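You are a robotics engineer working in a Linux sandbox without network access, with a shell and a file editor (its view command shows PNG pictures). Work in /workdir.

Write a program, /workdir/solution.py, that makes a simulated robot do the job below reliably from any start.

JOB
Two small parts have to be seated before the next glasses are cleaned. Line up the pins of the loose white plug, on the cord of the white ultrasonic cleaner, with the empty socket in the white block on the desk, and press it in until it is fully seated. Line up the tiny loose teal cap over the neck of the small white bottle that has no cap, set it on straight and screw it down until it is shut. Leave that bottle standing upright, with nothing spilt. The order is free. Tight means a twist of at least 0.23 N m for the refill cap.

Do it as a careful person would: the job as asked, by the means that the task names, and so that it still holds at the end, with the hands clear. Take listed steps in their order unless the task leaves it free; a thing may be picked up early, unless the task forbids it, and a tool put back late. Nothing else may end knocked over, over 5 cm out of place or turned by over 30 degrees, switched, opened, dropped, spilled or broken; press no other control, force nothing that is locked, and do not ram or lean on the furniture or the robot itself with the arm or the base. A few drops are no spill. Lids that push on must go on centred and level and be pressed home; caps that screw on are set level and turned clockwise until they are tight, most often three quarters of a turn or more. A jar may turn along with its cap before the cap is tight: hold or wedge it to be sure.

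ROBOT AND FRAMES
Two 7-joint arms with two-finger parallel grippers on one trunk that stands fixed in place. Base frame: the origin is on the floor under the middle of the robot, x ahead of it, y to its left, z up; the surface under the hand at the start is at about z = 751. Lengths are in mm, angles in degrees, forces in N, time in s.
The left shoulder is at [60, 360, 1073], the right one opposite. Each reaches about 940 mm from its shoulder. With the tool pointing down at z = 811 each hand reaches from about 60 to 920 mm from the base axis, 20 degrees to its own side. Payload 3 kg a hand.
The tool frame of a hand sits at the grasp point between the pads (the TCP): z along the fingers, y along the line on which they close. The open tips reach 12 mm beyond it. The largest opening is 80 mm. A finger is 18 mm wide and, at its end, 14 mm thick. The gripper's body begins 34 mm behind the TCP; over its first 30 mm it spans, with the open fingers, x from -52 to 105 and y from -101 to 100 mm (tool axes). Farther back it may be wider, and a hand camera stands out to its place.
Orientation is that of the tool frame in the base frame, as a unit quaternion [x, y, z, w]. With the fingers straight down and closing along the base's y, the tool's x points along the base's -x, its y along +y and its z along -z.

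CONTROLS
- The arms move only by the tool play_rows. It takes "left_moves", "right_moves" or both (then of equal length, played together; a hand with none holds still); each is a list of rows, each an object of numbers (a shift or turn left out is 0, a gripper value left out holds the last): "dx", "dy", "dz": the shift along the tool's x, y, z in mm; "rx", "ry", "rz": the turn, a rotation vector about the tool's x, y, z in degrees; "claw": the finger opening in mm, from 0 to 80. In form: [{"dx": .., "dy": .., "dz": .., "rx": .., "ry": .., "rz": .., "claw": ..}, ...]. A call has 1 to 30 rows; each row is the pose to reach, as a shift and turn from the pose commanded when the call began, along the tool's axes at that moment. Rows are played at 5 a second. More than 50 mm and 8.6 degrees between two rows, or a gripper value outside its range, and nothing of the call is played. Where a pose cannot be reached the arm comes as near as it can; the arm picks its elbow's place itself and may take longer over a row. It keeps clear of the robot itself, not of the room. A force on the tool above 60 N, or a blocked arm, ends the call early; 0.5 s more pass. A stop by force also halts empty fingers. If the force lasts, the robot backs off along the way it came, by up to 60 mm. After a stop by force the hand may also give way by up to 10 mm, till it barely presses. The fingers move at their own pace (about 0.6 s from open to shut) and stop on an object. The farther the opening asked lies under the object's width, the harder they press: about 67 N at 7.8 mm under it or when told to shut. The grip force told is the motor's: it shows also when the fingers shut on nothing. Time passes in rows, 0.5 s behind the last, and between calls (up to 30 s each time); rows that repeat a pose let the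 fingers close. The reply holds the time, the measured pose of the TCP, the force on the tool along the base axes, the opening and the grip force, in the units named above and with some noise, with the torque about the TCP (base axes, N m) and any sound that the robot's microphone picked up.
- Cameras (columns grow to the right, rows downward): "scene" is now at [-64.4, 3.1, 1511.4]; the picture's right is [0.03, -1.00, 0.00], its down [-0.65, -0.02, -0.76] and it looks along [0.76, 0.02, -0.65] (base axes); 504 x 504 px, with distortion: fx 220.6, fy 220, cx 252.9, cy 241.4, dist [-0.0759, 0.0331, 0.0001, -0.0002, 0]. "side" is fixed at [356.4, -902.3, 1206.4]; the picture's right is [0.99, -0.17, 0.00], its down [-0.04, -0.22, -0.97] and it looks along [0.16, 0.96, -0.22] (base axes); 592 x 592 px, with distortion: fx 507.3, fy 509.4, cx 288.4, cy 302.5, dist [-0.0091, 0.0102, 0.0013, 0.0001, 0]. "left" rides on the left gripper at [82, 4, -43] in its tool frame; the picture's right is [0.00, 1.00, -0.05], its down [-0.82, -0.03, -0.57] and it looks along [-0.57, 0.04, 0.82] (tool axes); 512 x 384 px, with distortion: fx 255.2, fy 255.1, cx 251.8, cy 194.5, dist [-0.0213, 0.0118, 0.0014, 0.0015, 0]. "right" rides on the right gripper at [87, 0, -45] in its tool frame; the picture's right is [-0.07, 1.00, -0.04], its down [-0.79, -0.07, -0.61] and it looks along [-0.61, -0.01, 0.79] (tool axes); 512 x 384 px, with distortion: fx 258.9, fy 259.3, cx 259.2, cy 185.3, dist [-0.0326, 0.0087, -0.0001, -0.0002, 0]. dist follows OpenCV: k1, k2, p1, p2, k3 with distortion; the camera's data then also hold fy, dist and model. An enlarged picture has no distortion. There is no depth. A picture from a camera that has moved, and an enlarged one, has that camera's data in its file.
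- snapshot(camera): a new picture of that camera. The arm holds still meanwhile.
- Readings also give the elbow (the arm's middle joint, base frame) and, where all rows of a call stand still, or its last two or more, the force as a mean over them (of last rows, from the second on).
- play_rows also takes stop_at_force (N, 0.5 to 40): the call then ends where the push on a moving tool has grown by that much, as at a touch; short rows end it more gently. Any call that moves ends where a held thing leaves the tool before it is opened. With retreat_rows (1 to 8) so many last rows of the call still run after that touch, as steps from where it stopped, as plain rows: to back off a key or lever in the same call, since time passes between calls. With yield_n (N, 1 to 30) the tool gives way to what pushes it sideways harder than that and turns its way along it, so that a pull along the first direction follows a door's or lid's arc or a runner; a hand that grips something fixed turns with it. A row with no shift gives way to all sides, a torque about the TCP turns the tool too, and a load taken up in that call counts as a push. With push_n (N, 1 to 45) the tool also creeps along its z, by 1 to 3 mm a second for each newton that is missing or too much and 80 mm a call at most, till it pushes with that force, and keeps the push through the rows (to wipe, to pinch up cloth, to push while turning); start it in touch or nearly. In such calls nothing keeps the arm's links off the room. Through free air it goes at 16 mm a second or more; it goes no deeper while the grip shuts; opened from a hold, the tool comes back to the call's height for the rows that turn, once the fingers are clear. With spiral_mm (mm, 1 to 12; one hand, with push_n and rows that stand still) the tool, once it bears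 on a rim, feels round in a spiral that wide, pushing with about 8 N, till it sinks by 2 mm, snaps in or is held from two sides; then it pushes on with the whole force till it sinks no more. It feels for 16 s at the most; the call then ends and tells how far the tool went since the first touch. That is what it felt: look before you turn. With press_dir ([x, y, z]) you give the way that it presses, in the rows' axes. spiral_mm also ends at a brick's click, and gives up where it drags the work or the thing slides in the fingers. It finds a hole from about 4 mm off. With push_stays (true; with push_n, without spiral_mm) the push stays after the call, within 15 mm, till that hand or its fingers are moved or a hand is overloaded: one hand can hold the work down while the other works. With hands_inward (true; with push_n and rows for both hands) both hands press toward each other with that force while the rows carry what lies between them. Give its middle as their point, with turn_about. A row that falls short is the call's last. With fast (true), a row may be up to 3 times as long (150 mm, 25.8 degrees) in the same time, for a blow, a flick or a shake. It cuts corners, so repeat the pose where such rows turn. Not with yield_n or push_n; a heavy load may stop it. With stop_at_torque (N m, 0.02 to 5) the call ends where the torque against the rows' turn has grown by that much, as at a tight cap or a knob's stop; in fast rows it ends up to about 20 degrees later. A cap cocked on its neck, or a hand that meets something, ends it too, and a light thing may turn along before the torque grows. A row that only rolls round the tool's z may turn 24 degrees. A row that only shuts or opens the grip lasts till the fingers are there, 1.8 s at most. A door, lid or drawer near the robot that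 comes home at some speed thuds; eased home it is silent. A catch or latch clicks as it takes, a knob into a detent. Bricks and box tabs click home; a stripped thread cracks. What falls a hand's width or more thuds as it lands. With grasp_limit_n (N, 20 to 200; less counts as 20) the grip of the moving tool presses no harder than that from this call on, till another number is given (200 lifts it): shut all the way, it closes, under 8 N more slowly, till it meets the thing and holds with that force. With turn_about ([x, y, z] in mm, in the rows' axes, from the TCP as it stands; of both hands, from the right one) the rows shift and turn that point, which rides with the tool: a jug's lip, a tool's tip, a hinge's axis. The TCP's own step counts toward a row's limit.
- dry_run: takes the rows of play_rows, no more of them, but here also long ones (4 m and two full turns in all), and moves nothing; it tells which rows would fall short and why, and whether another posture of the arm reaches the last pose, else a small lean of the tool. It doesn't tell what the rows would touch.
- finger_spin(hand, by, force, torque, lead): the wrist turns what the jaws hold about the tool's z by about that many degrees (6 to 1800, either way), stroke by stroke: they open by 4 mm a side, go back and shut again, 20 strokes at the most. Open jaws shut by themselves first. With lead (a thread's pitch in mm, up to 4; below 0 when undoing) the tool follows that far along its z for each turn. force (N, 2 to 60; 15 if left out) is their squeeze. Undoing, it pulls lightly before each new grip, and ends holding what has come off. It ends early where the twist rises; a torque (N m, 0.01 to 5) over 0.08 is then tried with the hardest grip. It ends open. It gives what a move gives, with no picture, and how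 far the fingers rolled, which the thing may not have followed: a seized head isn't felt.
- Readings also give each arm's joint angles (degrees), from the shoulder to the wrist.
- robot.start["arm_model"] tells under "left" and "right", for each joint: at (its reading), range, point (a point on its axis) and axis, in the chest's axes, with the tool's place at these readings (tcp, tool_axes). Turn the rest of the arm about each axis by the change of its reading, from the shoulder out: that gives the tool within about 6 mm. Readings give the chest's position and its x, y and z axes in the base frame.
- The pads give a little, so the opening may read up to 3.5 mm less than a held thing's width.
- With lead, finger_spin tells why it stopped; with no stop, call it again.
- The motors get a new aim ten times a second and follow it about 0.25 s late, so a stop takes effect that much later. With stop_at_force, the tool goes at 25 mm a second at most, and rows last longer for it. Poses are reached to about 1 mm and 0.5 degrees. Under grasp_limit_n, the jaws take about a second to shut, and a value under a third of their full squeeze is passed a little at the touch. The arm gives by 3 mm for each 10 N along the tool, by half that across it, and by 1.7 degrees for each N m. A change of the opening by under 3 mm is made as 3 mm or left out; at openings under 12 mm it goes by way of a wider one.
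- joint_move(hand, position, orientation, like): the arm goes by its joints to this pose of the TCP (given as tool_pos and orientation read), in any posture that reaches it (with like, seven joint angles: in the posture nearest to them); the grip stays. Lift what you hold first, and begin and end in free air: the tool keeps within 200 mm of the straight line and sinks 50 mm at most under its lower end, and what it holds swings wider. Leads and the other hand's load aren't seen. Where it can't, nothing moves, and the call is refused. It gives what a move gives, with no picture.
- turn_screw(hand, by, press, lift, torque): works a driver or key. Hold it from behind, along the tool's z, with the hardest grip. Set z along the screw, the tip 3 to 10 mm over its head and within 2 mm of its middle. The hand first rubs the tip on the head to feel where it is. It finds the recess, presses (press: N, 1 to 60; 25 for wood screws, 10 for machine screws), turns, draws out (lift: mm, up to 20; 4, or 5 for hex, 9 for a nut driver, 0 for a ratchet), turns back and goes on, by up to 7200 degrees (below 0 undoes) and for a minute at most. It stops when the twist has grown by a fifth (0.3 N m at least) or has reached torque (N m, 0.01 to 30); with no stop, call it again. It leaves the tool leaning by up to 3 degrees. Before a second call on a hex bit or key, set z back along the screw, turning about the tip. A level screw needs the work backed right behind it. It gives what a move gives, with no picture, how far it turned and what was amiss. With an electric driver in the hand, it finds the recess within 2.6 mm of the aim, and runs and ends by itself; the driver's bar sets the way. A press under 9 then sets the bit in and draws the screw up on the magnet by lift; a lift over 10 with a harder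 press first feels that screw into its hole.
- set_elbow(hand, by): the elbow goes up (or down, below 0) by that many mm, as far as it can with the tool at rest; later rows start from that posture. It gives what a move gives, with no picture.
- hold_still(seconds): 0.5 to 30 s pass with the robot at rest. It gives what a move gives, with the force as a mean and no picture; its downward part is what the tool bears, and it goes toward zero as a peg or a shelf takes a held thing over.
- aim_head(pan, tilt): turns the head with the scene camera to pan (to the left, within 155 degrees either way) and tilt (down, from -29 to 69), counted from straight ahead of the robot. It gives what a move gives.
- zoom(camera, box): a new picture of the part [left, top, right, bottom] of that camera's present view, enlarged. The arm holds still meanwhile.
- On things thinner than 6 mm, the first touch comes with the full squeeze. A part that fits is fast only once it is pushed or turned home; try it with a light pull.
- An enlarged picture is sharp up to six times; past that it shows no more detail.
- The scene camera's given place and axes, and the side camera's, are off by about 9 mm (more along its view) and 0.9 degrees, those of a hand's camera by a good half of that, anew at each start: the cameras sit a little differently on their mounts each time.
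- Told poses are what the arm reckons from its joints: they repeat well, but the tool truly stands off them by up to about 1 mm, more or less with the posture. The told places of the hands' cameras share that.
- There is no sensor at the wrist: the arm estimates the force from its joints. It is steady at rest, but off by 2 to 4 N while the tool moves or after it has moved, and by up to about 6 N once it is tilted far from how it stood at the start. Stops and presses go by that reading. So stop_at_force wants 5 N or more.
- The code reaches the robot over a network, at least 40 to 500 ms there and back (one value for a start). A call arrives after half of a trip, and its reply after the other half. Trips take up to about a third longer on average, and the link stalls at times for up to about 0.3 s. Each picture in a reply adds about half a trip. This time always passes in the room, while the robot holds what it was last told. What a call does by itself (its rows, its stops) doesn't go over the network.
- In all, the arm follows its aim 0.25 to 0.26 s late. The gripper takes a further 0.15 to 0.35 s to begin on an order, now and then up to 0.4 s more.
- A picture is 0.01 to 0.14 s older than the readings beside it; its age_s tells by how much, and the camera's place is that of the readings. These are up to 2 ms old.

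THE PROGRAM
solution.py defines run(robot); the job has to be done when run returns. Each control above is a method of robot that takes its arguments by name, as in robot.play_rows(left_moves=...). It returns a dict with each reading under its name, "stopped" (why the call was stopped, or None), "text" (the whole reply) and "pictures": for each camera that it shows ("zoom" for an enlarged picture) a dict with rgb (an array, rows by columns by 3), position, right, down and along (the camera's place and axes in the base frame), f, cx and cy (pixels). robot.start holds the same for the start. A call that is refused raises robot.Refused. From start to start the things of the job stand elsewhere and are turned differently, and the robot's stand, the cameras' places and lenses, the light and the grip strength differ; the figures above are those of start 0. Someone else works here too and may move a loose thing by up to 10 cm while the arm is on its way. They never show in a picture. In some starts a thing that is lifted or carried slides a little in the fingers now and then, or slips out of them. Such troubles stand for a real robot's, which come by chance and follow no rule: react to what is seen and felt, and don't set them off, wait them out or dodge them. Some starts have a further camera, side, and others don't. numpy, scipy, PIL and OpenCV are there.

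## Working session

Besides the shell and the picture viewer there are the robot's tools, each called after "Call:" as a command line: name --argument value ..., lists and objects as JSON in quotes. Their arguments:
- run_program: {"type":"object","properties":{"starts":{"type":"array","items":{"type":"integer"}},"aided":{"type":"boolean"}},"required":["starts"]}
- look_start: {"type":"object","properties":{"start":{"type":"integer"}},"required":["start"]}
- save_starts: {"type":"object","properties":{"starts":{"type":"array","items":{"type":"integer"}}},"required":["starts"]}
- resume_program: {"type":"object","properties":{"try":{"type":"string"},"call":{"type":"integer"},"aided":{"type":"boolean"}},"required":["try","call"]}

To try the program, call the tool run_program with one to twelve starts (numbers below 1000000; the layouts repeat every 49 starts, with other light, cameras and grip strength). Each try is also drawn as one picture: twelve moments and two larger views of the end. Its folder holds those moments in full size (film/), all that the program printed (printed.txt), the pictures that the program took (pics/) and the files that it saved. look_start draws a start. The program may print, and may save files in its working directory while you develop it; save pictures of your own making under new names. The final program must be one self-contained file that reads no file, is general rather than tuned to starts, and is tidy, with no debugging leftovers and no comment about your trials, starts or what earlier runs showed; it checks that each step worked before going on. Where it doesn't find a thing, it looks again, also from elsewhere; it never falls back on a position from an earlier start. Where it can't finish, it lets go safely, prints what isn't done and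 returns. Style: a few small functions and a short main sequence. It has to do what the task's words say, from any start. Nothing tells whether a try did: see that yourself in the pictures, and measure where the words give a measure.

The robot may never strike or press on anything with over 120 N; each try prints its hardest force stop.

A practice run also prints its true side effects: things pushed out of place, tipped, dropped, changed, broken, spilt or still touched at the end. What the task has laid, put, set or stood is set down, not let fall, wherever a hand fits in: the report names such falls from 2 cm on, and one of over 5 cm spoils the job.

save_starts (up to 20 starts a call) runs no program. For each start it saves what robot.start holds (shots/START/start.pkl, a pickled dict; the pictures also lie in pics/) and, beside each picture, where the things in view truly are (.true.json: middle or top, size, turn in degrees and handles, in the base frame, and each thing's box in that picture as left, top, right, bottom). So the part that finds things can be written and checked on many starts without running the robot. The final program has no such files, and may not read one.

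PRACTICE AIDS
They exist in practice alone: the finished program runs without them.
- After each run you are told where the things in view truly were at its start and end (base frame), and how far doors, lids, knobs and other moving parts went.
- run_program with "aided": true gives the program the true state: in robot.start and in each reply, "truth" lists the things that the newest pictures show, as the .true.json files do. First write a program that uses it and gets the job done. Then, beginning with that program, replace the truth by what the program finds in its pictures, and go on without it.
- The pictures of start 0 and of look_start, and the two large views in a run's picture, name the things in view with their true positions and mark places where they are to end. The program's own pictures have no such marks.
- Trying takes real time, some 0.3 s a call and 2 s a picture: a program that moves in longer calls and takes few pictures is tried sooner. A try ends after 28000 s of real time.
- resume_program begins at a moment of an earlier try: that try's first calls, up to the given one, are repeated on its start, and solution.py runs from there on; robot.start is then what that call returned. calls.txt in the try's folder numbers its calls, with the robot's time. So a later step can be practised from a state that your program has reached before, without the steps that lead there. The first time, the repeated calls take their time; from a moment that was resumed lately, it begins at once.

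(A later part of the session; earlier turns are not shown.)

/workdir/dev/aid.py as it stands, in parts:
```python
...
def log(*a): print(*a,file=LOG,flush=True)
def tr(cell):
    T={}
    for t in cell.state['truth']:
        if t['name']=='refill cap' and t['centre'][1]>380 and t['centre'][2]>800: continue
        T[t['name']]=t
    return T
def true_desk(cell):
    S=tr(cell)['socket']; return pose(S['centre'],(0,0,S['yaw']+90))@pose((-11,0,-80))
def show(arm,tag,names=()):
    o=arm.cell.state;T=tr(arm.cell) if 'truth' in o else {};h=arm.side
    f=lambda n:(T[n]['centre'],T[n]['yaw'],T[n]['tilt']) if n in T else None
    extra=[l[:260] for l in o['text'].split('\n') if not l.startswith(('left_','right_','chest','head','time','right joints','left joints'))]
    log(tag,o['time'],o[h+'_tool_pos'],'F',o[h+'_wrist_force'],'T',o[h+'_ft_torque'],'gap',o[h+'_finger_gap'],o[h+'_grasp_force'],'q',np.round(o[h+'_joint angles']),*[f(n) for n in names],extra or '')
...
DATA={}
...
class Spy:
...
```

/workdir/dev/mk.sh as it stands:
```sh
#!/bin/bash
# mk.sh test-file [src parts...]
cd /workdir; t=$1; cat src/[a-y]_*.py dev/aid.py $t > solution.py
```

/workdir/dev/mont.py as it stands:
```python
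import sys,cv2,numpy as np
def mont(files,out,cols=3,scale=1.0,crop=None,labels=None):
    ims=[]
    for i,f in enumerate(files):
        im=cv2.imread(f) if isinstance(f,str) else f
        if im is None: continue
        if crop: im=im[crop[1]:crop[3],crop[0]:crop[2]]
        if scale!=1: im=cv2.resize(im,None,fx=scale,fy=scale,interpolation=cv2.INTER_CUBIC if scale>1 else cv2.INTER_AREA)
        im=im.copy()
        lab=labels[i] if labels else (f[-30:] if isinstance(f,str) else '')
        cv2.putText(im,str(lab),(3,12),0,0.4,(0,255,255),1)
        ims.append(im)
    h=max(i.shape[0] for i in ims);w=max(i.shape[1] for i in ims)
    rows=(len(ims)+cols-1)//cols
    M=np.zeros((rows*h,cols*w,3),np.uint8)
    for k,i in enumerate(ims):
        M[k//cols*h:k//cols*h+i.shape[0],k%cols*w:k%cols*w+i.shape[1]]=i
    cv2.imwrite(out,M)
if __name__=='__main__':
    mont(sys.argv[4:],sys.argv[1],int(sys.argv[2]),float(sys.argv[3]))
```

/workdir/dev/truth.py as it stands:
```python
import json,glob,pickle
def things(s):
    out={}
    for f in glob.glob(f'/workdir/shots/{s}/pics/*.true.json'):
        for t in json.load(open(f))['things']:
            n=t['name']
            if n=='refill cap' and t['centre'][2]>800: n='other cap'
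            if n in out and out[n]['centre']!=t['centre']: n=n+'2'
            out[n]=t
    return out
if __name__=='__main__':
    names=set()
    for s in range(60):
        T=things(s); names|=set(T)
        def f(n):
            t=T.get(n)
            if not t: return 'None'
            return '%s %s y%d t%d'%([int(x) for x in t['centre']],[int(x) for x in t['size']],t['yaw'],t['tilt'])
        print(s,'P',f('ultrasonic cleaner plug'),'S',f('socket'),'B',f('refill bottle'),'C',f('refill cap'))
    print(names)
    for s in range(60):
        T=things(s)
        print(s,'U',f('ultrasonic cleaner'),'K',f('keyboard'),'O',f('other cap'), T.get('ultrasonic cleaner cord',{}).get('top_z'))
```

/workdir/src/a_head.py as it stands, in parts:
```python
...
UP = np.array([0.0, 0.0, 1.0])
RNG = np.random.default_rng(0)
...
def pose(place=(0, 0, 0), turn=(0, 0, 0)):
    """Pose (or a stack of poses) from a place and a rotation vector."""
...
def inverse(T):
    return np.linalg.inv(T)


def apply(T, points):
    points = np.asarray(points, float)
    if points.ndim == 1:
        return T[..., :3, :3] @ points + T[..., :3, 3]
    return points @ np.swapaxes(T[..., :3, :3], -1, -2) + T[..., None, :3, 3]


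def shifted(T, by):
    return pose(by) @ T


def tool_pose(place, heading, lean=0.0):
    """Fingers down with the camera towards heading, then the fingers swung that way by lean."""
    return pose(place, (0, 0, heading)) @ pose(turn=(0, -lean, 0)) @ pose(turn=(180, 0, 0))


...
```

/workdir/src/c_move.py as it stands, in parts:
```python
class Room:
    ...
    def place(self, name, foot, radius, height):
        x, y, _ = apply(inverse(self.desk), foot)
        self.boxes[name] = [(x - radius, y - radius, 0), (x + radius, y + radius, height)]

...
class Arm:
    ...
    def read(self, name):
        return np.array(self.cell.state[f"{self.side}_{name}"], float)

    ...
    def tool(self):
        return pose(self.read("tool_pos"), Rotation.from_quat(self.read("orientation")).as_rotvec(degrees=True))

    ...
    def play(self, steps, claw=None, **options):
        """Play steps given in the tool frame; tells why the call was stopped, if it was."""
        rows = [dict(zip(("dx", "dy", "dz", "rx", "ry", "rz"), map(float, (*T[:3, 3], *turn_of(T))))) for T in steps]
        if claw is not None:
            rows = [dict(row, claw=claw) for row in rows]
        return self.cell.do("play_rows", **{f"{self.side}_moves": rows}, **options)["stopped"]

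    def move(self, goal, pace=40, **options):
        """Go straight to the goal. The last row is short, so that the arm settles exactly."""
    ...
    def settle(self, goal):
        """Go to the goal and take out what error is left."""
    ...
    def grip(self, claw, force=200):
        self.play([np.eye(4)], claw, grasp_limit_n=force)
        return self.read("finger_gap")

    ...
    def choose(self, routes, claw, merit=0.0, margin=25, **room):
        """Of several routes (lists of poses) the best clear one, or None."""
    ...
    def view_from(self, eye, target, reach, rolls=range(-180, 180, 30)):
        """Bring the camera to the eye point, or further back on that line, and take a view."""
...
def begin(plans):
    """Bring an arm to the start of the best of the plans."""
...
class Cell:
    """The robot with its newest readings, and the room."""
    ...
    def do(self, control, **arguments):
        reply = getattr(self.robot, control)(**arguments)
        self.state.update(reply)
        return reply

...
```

```bash
cd /workdir && for r in 007_start0 008_start0 009_start17 010_start17 011_start17 015_start17 016_start17 017_start38 017_start5; do echo == $r; cat runs/$r/log.txt runs/$r/printed.txt 2>/dev/null | sed 's/ q \[[^]]*\]//; s/ T \[[^]]*\]//' | cut -c1-230 | head -9; done
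```

```text
== 007_start0
down 5.7 [454.8, -95.7, 767.2] F [1.2, 1.2, 0.2] gap 49.9 0.1 q7 43.8 cap ([455.0, -96.0, 759.0], -89.0, 0) bot ([306.0, 183.0, 803.0], 168.0, 0) None []
grip 7.9 [454.8, -95.8, 767.1] F [1.3, 1.2, 0.1] gap 24.8 25.4 q7 43.8 cap ([455.0, -96.0, 759.0], -89.0, 0) bot ([306.0, 183.0, 803.0], 168.0, 0) None []
up 9.2 [454.6, -95.9, 918.8] F [0.4, -1.7, -0.8] gap 24.8 25.0 q7 34.5 cap ([455.0, -96.0, 910.0], -89.0, 0) bot ([306.0, 183.0, 803.0], 168.0, 0) None []
over 13.3 [305.9, 183.5, 913.1] F [-0.7, -0.3, -1.1] gap 24.8 25.1 q7 -51.3 cap ([305.0, 184.0, 905.0], 41.0, 0) bot ([306.0, 183.0, 803.0], 168.0, 0) None []
over 14.5 [305.9, 183.8, 874.8] F [0.1, 0.1, -0.7] gap 24.8 24.9 q7 -48.9 cap ([305.0, 184.0, 867.0], 41.0, 0) bot ([306.0, 183.0, 803.0], 168.0, 0) None []
touch 16.7 [306.2, 183.7, 871.2] F [0.4, 0.2, -0.2] gap 24.8 25.0 q7 -48.7 cap ([306.0, 184.0, 863.0], 41.0, 0) bot ([306.0, 183.0, 803.0], 168.0, 0) stopped in row 8 (right hand): the force on the tool changed by as much as was a
push 18.2 [306.5, 184.2, 871.2] F [1.3, 1.1, 8.1] gap 24.8 25.5 q7 -48.6 cap ([306.0, 184.0, 863.0], 41.0, 0) bot ([307.0, 183.0, 803.0], 168.0, 0) None []
turn 19.9 [306.5, 183.9, 871.2] F [-0.7, -2.5, 10.5] gap 24.8 25.3 q7 -25.9 cap ([307.0, 184.0, 863.0], 16.0, 0) bot ([305.0, 185.0, 803.0], 161.0, 0) None []
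turn 21.5 [306.2, 184.2, 871.1] F [0.6, -0.4, 8.1] gap 24.8 25.1 q7 -3.2 cap ([306.0, 184.0, 863.0], -9.0, 0) bot ([303.0, 186.0, 803.0], 154.0, 0) None []
== 008_start0
refused -53 is not a number from 0 to 592
refused -53 is not a number from 0 to 592
refused -53 is not a number from 0 to 592
refused -53 is not a number from 0 to 592
[ 400.  480. 1200.] [-2.9, -37.2, -12.5, 133.8, -7.4, 82.8, -12.0] 2.0
[ 450. -400. 1230.] [-0.7, -30.0, -4.0, 124.9, -1.9, 85.1, 6.0] 3.8
[ 450. -400. 1230.] [17.6, -31.6, -17.4, 124.5, -9.2, 86.0, -76.7] 6.9
[ 450. -400. 1230.] [38.7, -37.1, -31.9, 124.0, -18.6, 88.7, -157.3] 10.0
[ 450. -400. 1230.] [27.8, -33.7, -24.7, 124.3, -13.4, 87.0, -117.5] 11.9
== 009_start17
  settle [0.66, 0.41, 0.41, 0.92, 0.95, 0.91, 0.42, 0.9]
grip 14.2 [536.0, -65.9, 756.0] F [0.9, -0.9, -0.7] gap 24.2 29.3 q7 40.2 ([536.0, -66.0, 748.0], -110.0, 0) ([504.0, 49.0, 792.0], 152.0, 0) 
  settle [0.95, 1.3, 0.67, 0.54, 0.57, 0.46, 0.52, 1.14]
probe (-2.5, 0) 26.8 [503.3, 47.3, 859.9] F [-2.5, -0.4, 0.4] gap 24.2 29.0 q7 49.4 ([503.0, 47.0, 852.0], -110.0, 0) ([504.0, 49.0, 792.0], 152.0, 0) ["stopped in row 5 (right hand): the force on the tool changed by as much as wa
  settle [1.1, 0.75, 0.94, 0.59, 0.46, 1.12, 0.94, 0.79]
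probe (-2, 0) 36.8 [502.9, 48.0, 859.9] F [-0.8, 1.0, -0.2] gap 24.2 29.3 q7 49.5 ([503.0, 48.0, 852.0], -110.0, 0) ([504.0, 49.0, 792.0], 152.0, 0) ["stopped in row 7 (right hand): the force on the tool changed by as much as was 
  settle [0.42, 0.45, 0.37, 1.32, 0.68, 0.7, 1.08, 0.54]
probe (-1.5, 0) 46.8 [503.5, 48.3, 859.9] F [-0.8, -0.2, -2.0] gap 24.5 29.5 q7 49.4 ([503.0, 48.0, 852.0], -110.0, 0) ([504.0, 49.0, 792.0], 152.0, 0) ["stopped in row 7 (right hand): the force on the tool changed by as much as w
  settle [0.57, 0.54, 1.26, 0.44, 0.32, 0.55, 0.68, 0.44]
== 010_start17
start 66.8 [504.7, 49.1, 859.8] F [-0.7, 0.8, 0.0] gap 24.2 29.4 q7 49.4 ([504.0, 49.0, 852.0], -109.0, 0) ([504.0, 49.0, 792.0], 152.0, 0) ["stopped in row 7 (right hand): the force on the tool changed by as much as was asked; th
push 3 68.8 [504.6, 48.5, 859.8] F [0.4, 1.6, 2.2] gap 24.2 29.5 q7 49.3 ([504.0, 48.0, 852.0], -109.0, 0) ([504.0, 48.0, 792.0], 152.0, 0) 
push 6 70.6 [504.9, 49.0, 859.7] F [-0.2, 0.4, 5.9] gap 24.2 29.5 q7 49.4 ([505.0, 49.0, 852.0], -109.0, 0) ([504.0, 49.0, 792.0], 152.0, 0) 
push 12 72.4 [505.0, 49.2, 859.5] F [0.7, 0.9, 10.9] gap 24.2 29.0 q7 49.5 ([505.0, 49.0, 852.0], -109.0, 2) ([504.0, 49.0, 792.0], 152.0, 0) 
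push 20 74.2 [506.6, 50.2, 858.9] F [1.6, 1.1, 17.2] gap 24.2 29.0 q7 49.7 ([507.0, 50.0, 851.0], -107.0, 5) ([504.0, 49.0, 792.0], 152.0, 0) 
spiral 91.0 [506.9, 48.7, 858.6] F [0.9, 1.8, 8.4] gap 24.2 29.5 q7 48.0 ([507.0, 48.0, 852.0], -107.0, 6) ([502.0, 49.0, 792.0], 152.0, 0) ['the right tool went since the first touch: [0.2, -1.5, -0.3]']
== 011_start17
[535.6 -65.8 913.5] [535.7 -66.  908.1]
[535.9 -65.8 912.5] [535.7 -65.7 908.3]
[535.6 -65.7 912.8] [535.7 -65.7 907.7]
[535.6 -65.8 913. ] [535.6 -65.8 907.7]
[535.5 -65.8 912.7] [535.5 -66.  908.2]
[535.6 -65.9 912.8] [535.6 -66.  907.8]
nil [535.7 -66.  908. ]
nil [535.7 -66.  908. ]
nil [535.7 -66.  908. ]
== 015_start17
Traceback (most recent call last):
  File "solution.py", line 352, in run
    B=np.array(T['refill bottle']['centre'])-[0,0,52]; C=np.array(T['refill cap']['centre'])+[0,0,8]
                                                                  ~^^^^^^^^^^^^^^
KeyError: 'refill cap'
== 016_start17
grip 14.7 [536.8, -65.2, 756.3] F [-1.6, -0.2, -0.4] gap 24.0 49.8 ([536.0, -66.0, 748.0], -110.0, 0) ([505.0, 48.0, 792.0], 152.0, 0) 
over 17.6 [504.7, 47.4, 904.5] F [-0.3, 0.7, -1.0] gap 24.0 50.7 ([504.0, 46.0, 896.0], -110.0, 0) ([505.0, 48.0, 792.0], 152.0, 0) 
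at 2 8 12 19.1 [502.2, 43.7, 866.8] F [-0.7, -0.4, -0.7] gap 24.0 50.1 ([503.0, 44.0, 858.0], -110.0, 12) ([505.0, 48.0, 792.0], 152.0, 0) 
at 2 0 12 20.7 [502.6, 43.9, 859.8] F [-0.5, -0.7, 0.2] gap 24.0 50.1 ([503.0, 44.0, 851.0], -110.0, 12) ([505.0, 48.0, 792.0], 152.0, 0) 
at -2 0 12 21.5 [505.0, 46.3, 859.2] F [-1.9, -1.3, 0.9] gap 24.0 50.3 ([505.0, 47.0, 851.0], -110.0, 12) ([506.0, 48.0, 793.0], 152.0, 0) 
at -2 -1 6 23.3 [505.0, 47.9, 859.5] F [0.3, 0.6, 3.6] gap 24.0 49.9 ([505.0, 48.0, 851.0], -110.0, 6) ([506.0, 48.0, 792.0], 152.0, 0) 
at -1 -2 0 24.7 [505.0, 48.2, 858.3] F [-1.8, 0.9, 1.8] gap 24.0 50.2 ([505.0, 47.0, 850.0], -110.0, 3) ([505.0, 48.0, 793.0], 152.0, 0) ["stopped in row 4 (right hand): the force on the tool changed by as much as was asked; the c
at 0 -14 0 27.6 [504.4, 48.5, 853.0] F [-0.6, -0.6, 1.2] gap 24.0 50.0 ([504.0, 47.0, 845.0], -110.0, 1) ([505.0, 48.0, 793.0], 153.0, 1) ["stopped in row 11 (right hand): the force on the tool changed by as much as was asked; the
regrip 34.6 [505.0, 47.5, 852.0] F [0.9, 0.8, -1.2] gap 24.5 50.4 ([506.0, 48.0, 844.0], -110.0, 0) ([505.0, 48.0, 792.0], 153.0, 0) 
== 017_start38
Traceback (most recent call last):
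  File "solution.py", line 352, in run
    B=np.array(T['refill bottle']['centre'])-[0,0,52]; C=np.array(T['refill cap']['centre'])+[0,0,8]
                                                                  ~^^^^^^^^^^^^^^
KeyError: 'refill cap'
== 017_start5
Traceback (most recent call last):
  File "solution.py", line 352, in run
    B=np.array(T['refill bottle']['centre'])-[0,0,52]; C=np.array(T['refill cap']['centre'])+[0,0,8]
                                                                  ~^^^^^^^^^^^^^^
KeyError: 'refill cap'
```

```bash
cd /workdir && cat > dev/t_hook.py <<'EOF'
def run(robot):
  try: run2(robot)
  except Exception: import traceback; log(traceback.format_exc())
def run2(robot):
    cell=Cell(Spy(robot)); T=tr(cell); desk=cell.room.desk=true_desk(cell); a=cell.right
    N=['refill cap','refill bottle']
    for arm in (cell.left,cell.right): arm.move(arm.rest)
    a.view_from(apply(desk,(-420,50,250)),apply(desk,(-370,115,10)),60); cell.do('snapshot',camera='right')
    T={k:v[-1] for k,v in DATA['truth'].items()}
    B=np.array(T['refill bottle']['centre'])-[0,0,52]; C=np.array(T['refill cap']['centre'])+[0,0,8]
    cell.room.place('bottle',B,22,107)
    M=B+[0,0,104]
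    tp=lambda p,h=180,l=0:tool_pose(p,h,l)
    a.grip(34); begin([a.choose([[tp(M+[0,0,60]),tp(M)]],50)]); cell.do('snapshot',camera='right')
    for h in range(130,225,5):
        M=np.array(tr(cell)['refill bottle']['centre']); M[2]=B[2]+104
        a.move(tp(M+[0,0,2],h)); g=a.grip(0,20); log('neck',h-tr(cell)[N[1]]['yaw'],g); a.grip(32)
    a.move(tp(M+[0,0,60]))
    p=begin([a.choose([[tp(C+[0,0,150],h),tp(C,h),tp(M+[0,0,60],h),tp(M,h)] for h in (180,)],50)]); cell.do('snapshot',camera='right')
    a.grip(40); a.move(p.route[1])
    for h in range(130,225,5):
        a.move(tp(C,h)); g=a.grip(0,20); log('cap',h-tr(cell)[N[0]]['yaw'],g); a.grip(36)
    a.settle(p.route[1]); a.grip(0); show(a,'grip',N)
    a.move(p.route[0]); a.settle(p.route[2]); cell.do('snapshot',camera='right'); show(a,'over',N)
    def hook(M,h,d=0):
        ex=tp(M,d)[:3,0]
        at=lambda x,dd,th: tp(M+ex*(10.3+x)-UP*dd,d,-th)@pose((-10.3,0,-16.2))@pose(turn=(0,0,d-h))
        a.move(at(2.5,-5,18)); I=inverse(a.tool)
        st=a.play([I@at(*r) for r in ((2.5,-1,18),(2.5,3,18),(2.5,3,18),(0,3,18),(-1.5,3,18),(-2.2,3.3,12),(-2.8,3.6,6),(-3.3,4,0),(-3.3,4,0))])
        return a.tool[2,3]-16.2-M[2]
    for k in range(120):
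        M=np.array(tr(cell)['refill bottle']['centre']); M[2]=B[2]+104; v=B-M+RNG.normal(size=3)
        d=np.degrees(np.arctan2(-v[1],-v[0])); h=135+90*RNG.random()
        r=hook(M,h,d); T=tr(cell); log('hook',round(h),round(d),np.round(r,1),T[N[0]]['yaw'],T[N[1]]['yaw'],T[N[0]]['tilt'],*apply(inverse(tp(np.array(T[N[1]]['centre']),d)),a.tool[:3,3])[:2].round(1))
        a.move(shifted(a.tool,(0,0,12)),5)
EOF
dev/mk.sh dev/t_hook.py
```

```text
(no output)
```

Call:
run_program --starts '[0]' --aided true

```text
start 0: the program ran to its end; ended at 859 s after 499 calls; force stops 0; side effects: refill/cap is still touched; picture: runs/026_start0/film.png
truly, at the start (base frame, mm): ultrasonic cleaner plug middle [597.0, -12.0, 773.0], turned -139.0 degrees; socket middle [845.0, -198.0, 831.0], turned -86.0 degrees; refill bottle middle [306.0, 183.0, 803.0], turned 168.0 degrees; cleaner lid middle [633.0, 183.0, 845.0], turned to -0.0 degrees (shut 0.0, open 98.0); keyboard middle [834.0, 110.0, 1041.0], turned -95.0 degrees; cleaner start button middle [576.0, 119.0, 835.0], slid to -0.0 (shut 0.0, open 2.0); refill cap middle [555.0, 468.0, 852.0], turned -111.0 degrees; ultrasonic cleaner middle [622.0, 183.0, 794.0], turned -86.0 degrees; ultrasonic cleaner cord middle [656.0, 1.0, 804.0]; refill cap middle [455.0, -96.0, 759.0], turned -89.0 degrees
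truly, at the end (base frame, mm): ultrasonic cleaner plug middle [597.0, -12.0, 773.0], turned -139.0 degrees; socket middle [845.0, -198.0, 831.0], turned -86.0 degrees; refill bottle middle [305.0, 184.0, 803.0], turned 148.0 degrees; refill cap middle [307.0, 185.0, 870.0], turned -72.0 degrees; cleaner start button middle [576.0, 119.0, 835.0], slid to -0.0 (shut 0.0, open 2.0); ultrasonic cleaner middle [622.0, 183.0, 794.0], turned -86.0 degrees; measuring jug middle [382.0, 492.0, 824.0], turned -65.0 degrees; cleaner lid middle [633.0, 183.0, 845.0], turned to -0.0 degrees (shut 0.0, open 98.0); refill cap middle [555.0, 468.0, 852.0], turned -111.0 degrees; empty refill bottle middle [555.0, 468.0, 805.0], turned -111.0 degrees; ultrasonic cleaner cord middle [656.0, 1.0, 804.0]; lens brush middle [687.0, 353.0, 759.0], turned -26.0 degrees
truly, parts that move: cleaner lid turns from 0 (shut) to 98 (open) degrees: -0 at the start, -0 to -0 on the way, -0 at the end; cleaner start button slides from 0 (shut) to 2 (open) mm: -0 at the start, -0 to -0 on the way, -0 at the end; top pedestal drawer slides from 0 (shut) to 455 (open) mm: 0 at the start, 0 to 0 on the way, 0 at the end; middle pedestal drawer slides from 0 (shut) to 455 (open) mm: 0 at the start, 0 to 0 on the way, 0 at the end; reading glasses left temple turns from 84 (shut) to 0 (open) degrees: 0 at the start, 0 to 0 on the way, 0 at the end
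```

```bash
cd /workdir && d=$(ls -d runs/*|tail -1); grep "^neck" $d/log.txt | cut -d' ' -f2,3 | tr '\n' ';'; echo;  grep "^cap" $d/log.txt | cut -d' ' -f2,3 | tr '\n' ';'; echo; grep -v "^hook\|^neck\|^cap" $d/log.txt | cut -c1-200; cat > /tmp/h.py <<EOF
import numpy as np
A=np.array([l.split()[1:] for l in open('$d/log.txt') if l.startswith('hook')],float)
ok=A[:,2]<-1.5; print(len(A),ok.mean())
for name,x in (('rel',A[:,3]-A[:,4]),('d-bottle',A[:,1]-A[:,4]),('d-cap',A[:,1]-A[:,3]),('d',A[:,1])):
    print(name,[(n,round(abs(np.mean((ok-ok.mean())*np.exp(1j*n*np.radians(x))))*4,2)) for n in (1,2,6,8,10,12,14,16,20,24)])
print(A[ok,6:].mean(0),A[ok,6:].std(0),A[~ok,6:].mean(0),A[~ok,6:].std(0))
o=np.argsort((A[:,3]-A[:,4])%360); print(' '.join('%d%s'%((A[i,3]-A[i,4])%360,'+' if ok[i] else '') for i in o))
EOF
python3 /tmp/h.py
```

```text
-38.0 18.6;-33.0 18.8;-28.0 18.8;-23.0 18.4;-18.0 18.1;-13.0 18.3;-8.0 18.4;-3.0 18.8;2.0 18.8;7.0 18.8;12.0 18.1;17.0 18.1;22.0 18.4;27.0 18.8;32.0 18.8;37.0 18.4;42.0 18.1;47.0 18.1;52.0 18.4;
219.0 24.8;224.0 24.4;229.0 24.4;234.0 24.8;239.0 24.9;244.0 24.9;249.0 24.8;254.0 24.4;259.0 24.4;264.0 24.8;269.0 24.9;274.0 24.9;279.0 24.6;285.0 24.4;289.0 24.4;294.0 24.8;299.0 25.1;304.0 24.9;309.0 24.6;
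grip 181.8 [455.6, -96.3, 767.0] F [1.0, 0.3, -0.1] T [-0.01, 0.01, 0.05] gap 24.4 66.7 q [ 27.  25.   5. 140. -10.  15.  41.] ([456.0, -96.0, 759.0], -89.0, 0) ([306.0, 183.0, 803.0], 168.0, 0) 
over 190.8 [306.3, 182.9, 915.8] F [0.2, 0.3, 0.0] T [0.06, 0.09, 0.12] gap 24.4 66.5 q [ 45.  21.  21. 116. -11.  45.  73.] ([306.0, 183.0, 908.0], -89.0, 0) ([306.0, 183.0, 803.0], 168.0, 0) ['taken
120 0.4
rel [(1, np.float64(0.09)), (2, np.float64(0.15)), (6, np.float64(0.1)), (8, np.float64(0.06)), (10, np.float64(0.58)), (12, np.float64(0.94)), (14, np.float64(0.54)), (16, np.float64(0.21)), (20, np.float64(0.03)), (24, np.float64(0.56))]
d-bottle [(1, np.float64(0.18)), (2, np.float64(0.24)), (6, np.float64(0.21)), (8, np.float64(0.36)), (10, np.float64(0.09)), (12, np.float64(0.2)), (14, np.float64(0.19)), (16, np.float64(0.07)), (20, np.float64(0.11)), (24, np.float64(0.08))]
d-cap [(1, np.float64(0.17)), (2, np.float64(0.29)), (6, np.float64(0.18)), (8, np.float64(0.01)), (10, np.float64(0.15)), (12, np.float64(0.34)), (14, np.float64(0.06)), (16, np.float64(0.1)), (20, np.float64(0.22)), (24, np.float64(0.01))]
d [(1, np.float64(0.19)), (2, np.float64(0.24)), (6, np.float64(0.24)), (8, np.float64(0.26)), (10, np.float64(0.18)), (12, np.float64(0.22)), (14, np.float64(0.22)), (16, np.float64(0.02)), (20, np.float64(0.26)), (24, np.float64(0.09))]
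[-0.04791667  0.10833333] [0.38997307 0.3993919 ] [0.32638889 0.0375    ] [0.78651712 0.35333235]
58+ 60+ 63+ 64 67 67 69 69 70 72 73 74 78 78 79 79 81 81 82 82 83 83 83+ 84+ 85+ 87+ 88+ 88+ 89+ 89+ 89 90+ 90+ 90 92+ 93+ 94 94+ 96 97 99 100 101 102 103 104 107 107 107 109 110 110 111 112 113 116+ 117 117+ 117 118+ 118+ 119+ 120 120+ 122+ 122+ 122+ 122+ 122+ 123+ 123+ 124+ 124+ 124 127 129 129 129 129 130 133 135 136 137 140 140 140 140 141 141 142 142+ 143+ 143+ 143 147+ 148 148+ 148+ 148 149+ 149+ 149+ 149 149 150+ 150+ 150+ 150+ 150+ 150+ 152 153 154+ 154 155+ 158 158 162 162
```

```bash
cd /workdir && cat runs/016_start17/log.txt | sed 's/ q \[[^]]*\]//; s/ T \[[^]]*\]//' | cut -c1-200 | sed -n 9,24p
```

```text
regrip 34.6 [505.0, 47.5, 852.0] F [0.9, 0.8, -1.2] gap 24.5 50.4 ([506.0, 48.0, 844.0], -110.0, 0) ([505.0, 48.0, 792.0], 153.0, 0) 
turn 38.0 [505.4, 49.5, 851.1] F [-3.4, -1.8, 15.7] gap 24.5 50.4 ([506.0, 49.0, 844.0], 150.0, 1) ([506.0, 49.0, 793.0], 152.0, 0) 
turn 40.2 [506.6, 49.7, 850.0] F [-2.9, 0.0, 17.7] gap 24.5 49.8 ([506.0, 49.0, 843.0], 50.0, 0) ([506.0, 49.0, 792.0], 152.0, 0) 
turn 42.4 [506.9, 48.7, 849.2] F [-4.4, -2.5, 20.6] gap 24.5 50.6 ([506.0, 49.0, 842.0], -50.0, 0) ([506.0, 49.0, 792.0], 151.0, 0) 
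unload 43.2 [506.7, 48.6, 849.2] F [-0.9, 1.8, 8.6] gap 24.5 50.1 ([506.0, 49.0, 842.0], -50.0, 0) ([506.0, 49.0, 792.0], 151.0, 0) 
regrip 52.1 [504.9, 47.5, 850.0] F [-0.2, 0.8, -1.6] gap 24.0 49.9 ([506.0, 49.0, 842.0], -50.0, 0) ([506.0, 49.0, 792.0], 151.0, 0) 
turn 55.4 [505.1, 51.4, 849.0] F [-1.7, 2.2, 19.8] gap 24.0 49.6 ([507.0, 49.0, 841.0], -150.0, 0) ([507.0, 49.0, 792.0], 151.0, 0) 
turn 57.6 [507.8, 50.6, 848.1] F [3.2, 3.0, 17.9] gap 24.0 49.7 ([506.0, 49.0, 840.0], 110.0, 1) ([506.0, 49.0, 793.0], 151.0, 0) 
turn 59.8 [506.8, 49.7, 846.7] F [1.2, 0.8, 21.4] gap 24.0 49.5 ([506.0, 52.0, 840.0], 10.0, 0) ([506.0, 52.0, 792.0], 94.0, 0) 
unload 60.6 [506.5, 49.4, 846.8] F [3.6, 3.1, 9.5] gap 24.0 49.6 ([506.0, 51.0, 840.0], 10.0, 0) ([506.0, 51.0, 792.0], 94.0, 0) 
regrip 69.6 [504.8, 47.1, 847.1] F [1.6, 0.3, -1.6] gap 24.0 50.0 ([507.0, 50.0, 840.0], 10.0, 1) ([507.0, 50.0, 793.0], 94.0, 1) 
turn 72.8 [506.7, 49.5, 846.2] F [2.5, -1.4, 19.6] gap 24.0 50.8 ([510.0, 46.0, 840.0], -90.0, 0) ([510.0, 46.0, 792.0], -7.0, 0) 
turn 75.0 [507.0, 49.6, 845.7] F [-0.4, -1.0, 21.9] gap 24.0 49.8 ([504.0, 47.0, 840.0], 170.0, 0) ([504.0, 47.0, 792.0], -107.0, 0) 
turn 77.2 [506.9, 49.8, 845.3] F [0.2, -0.3, 21.2] gap 24.0 50.1 ([505.0, 53.0, 840.0], 70.0, 0) ([505.0, 53.0, 792.0], 153.0, 0) 
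unload 78.0 [506.4, 48.7, 845.2] F [2.2, 2.3, 8.9] gap 24.0 50.1 ([505.0, 52.0, 840.0], 70.0, 0) ([505.0, 52.0, 792.0], 153.0, 0) 
up 80.8 [504.7, 47.6, 940.1] F [1.6, -0.3, -2.1] gap 40.1 0.0 ([505.0, 52.0, 840.0], 70.0, 0) ([505.0, 52.0, 792.0], 153.0, 0) 
```

```bash
cd /workdir && cat > dev/ds.py <<'EOF'
exec(open('/workdir/dev/off.py').read())
from mont import mont
def load(run): return pickle.load(open(f'/workdir/runs/{run}/data.pkl','rb'))
def bgr(v): return np.ascontiguousarray(np.clip(v.rgb if isinstance(v,View) else v['rgb'],0,255).astype(np.uint8)[...,::-1])
EOF
python3 - <<'EOF'
exec(open('/workdir/dev/ds.py').read())
R=['019_start0','019_start20','019_start28','019_start38']
mont([bgr(v) for r in R for v in load(r)['plug']],'/tmp/m.png',4,0.7)
mont([bgr(load(r)[t][0]) for r in R for t in ('scene_socket','scene_front','scene_mat')],'/tmp/m2.png',3,0.7)
EOF
```

```text
(no output)
```

View /tmp/m.png

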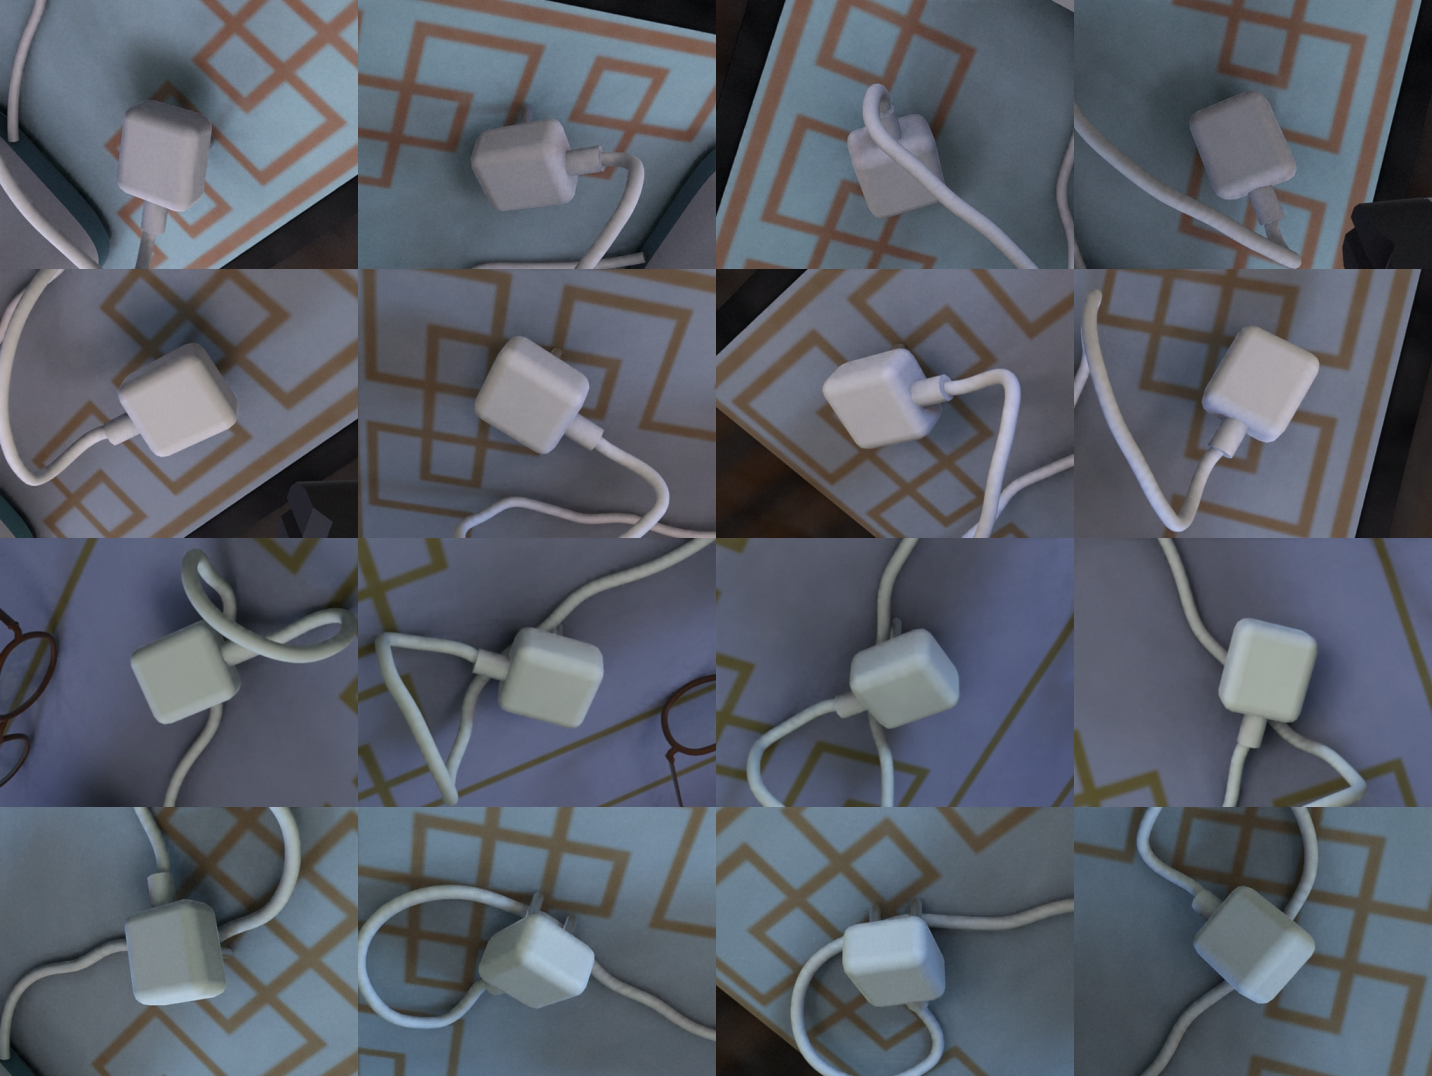

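View /tmp/m2.png

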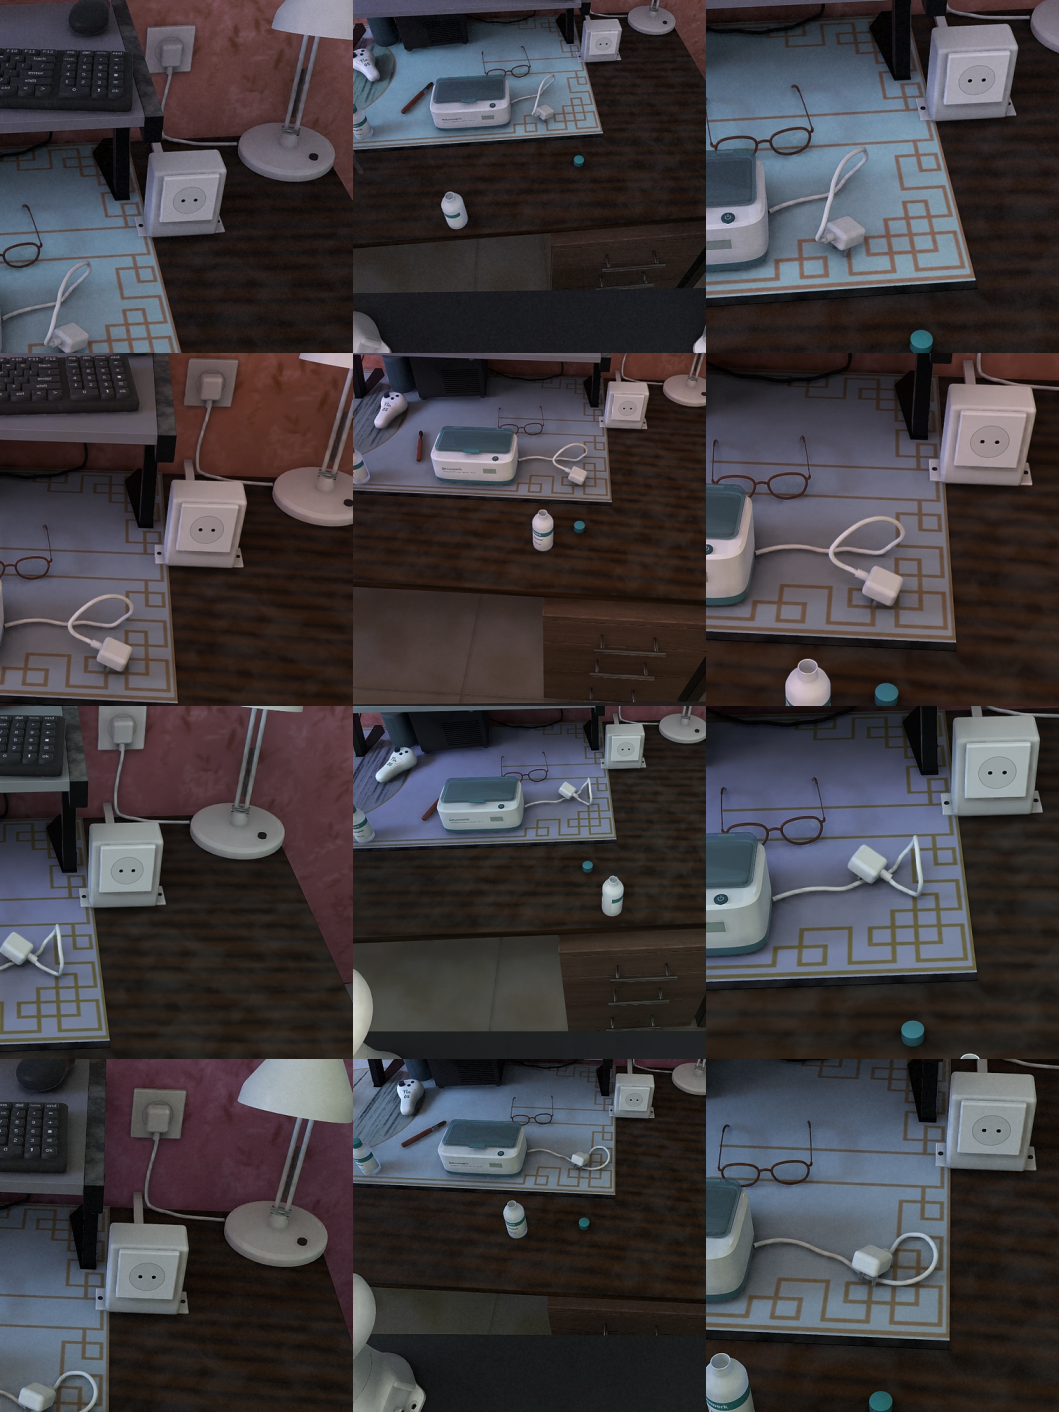

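```bash
cd /workdir && python3 - <<'EOF'
exec(open('/workdir/dev/ds.py').read())
R=['019_start0','019_start38']
mont([bgr(v) for r in R for D in [load(r)] for v in D['socket'][1:5]+[D['cap'][0],D['bottle'][0],D['neck'][1],D['left_bottle'][0]]],'/tmp/m.png',4,0.7)
EOF
```

```text
(no output)
```

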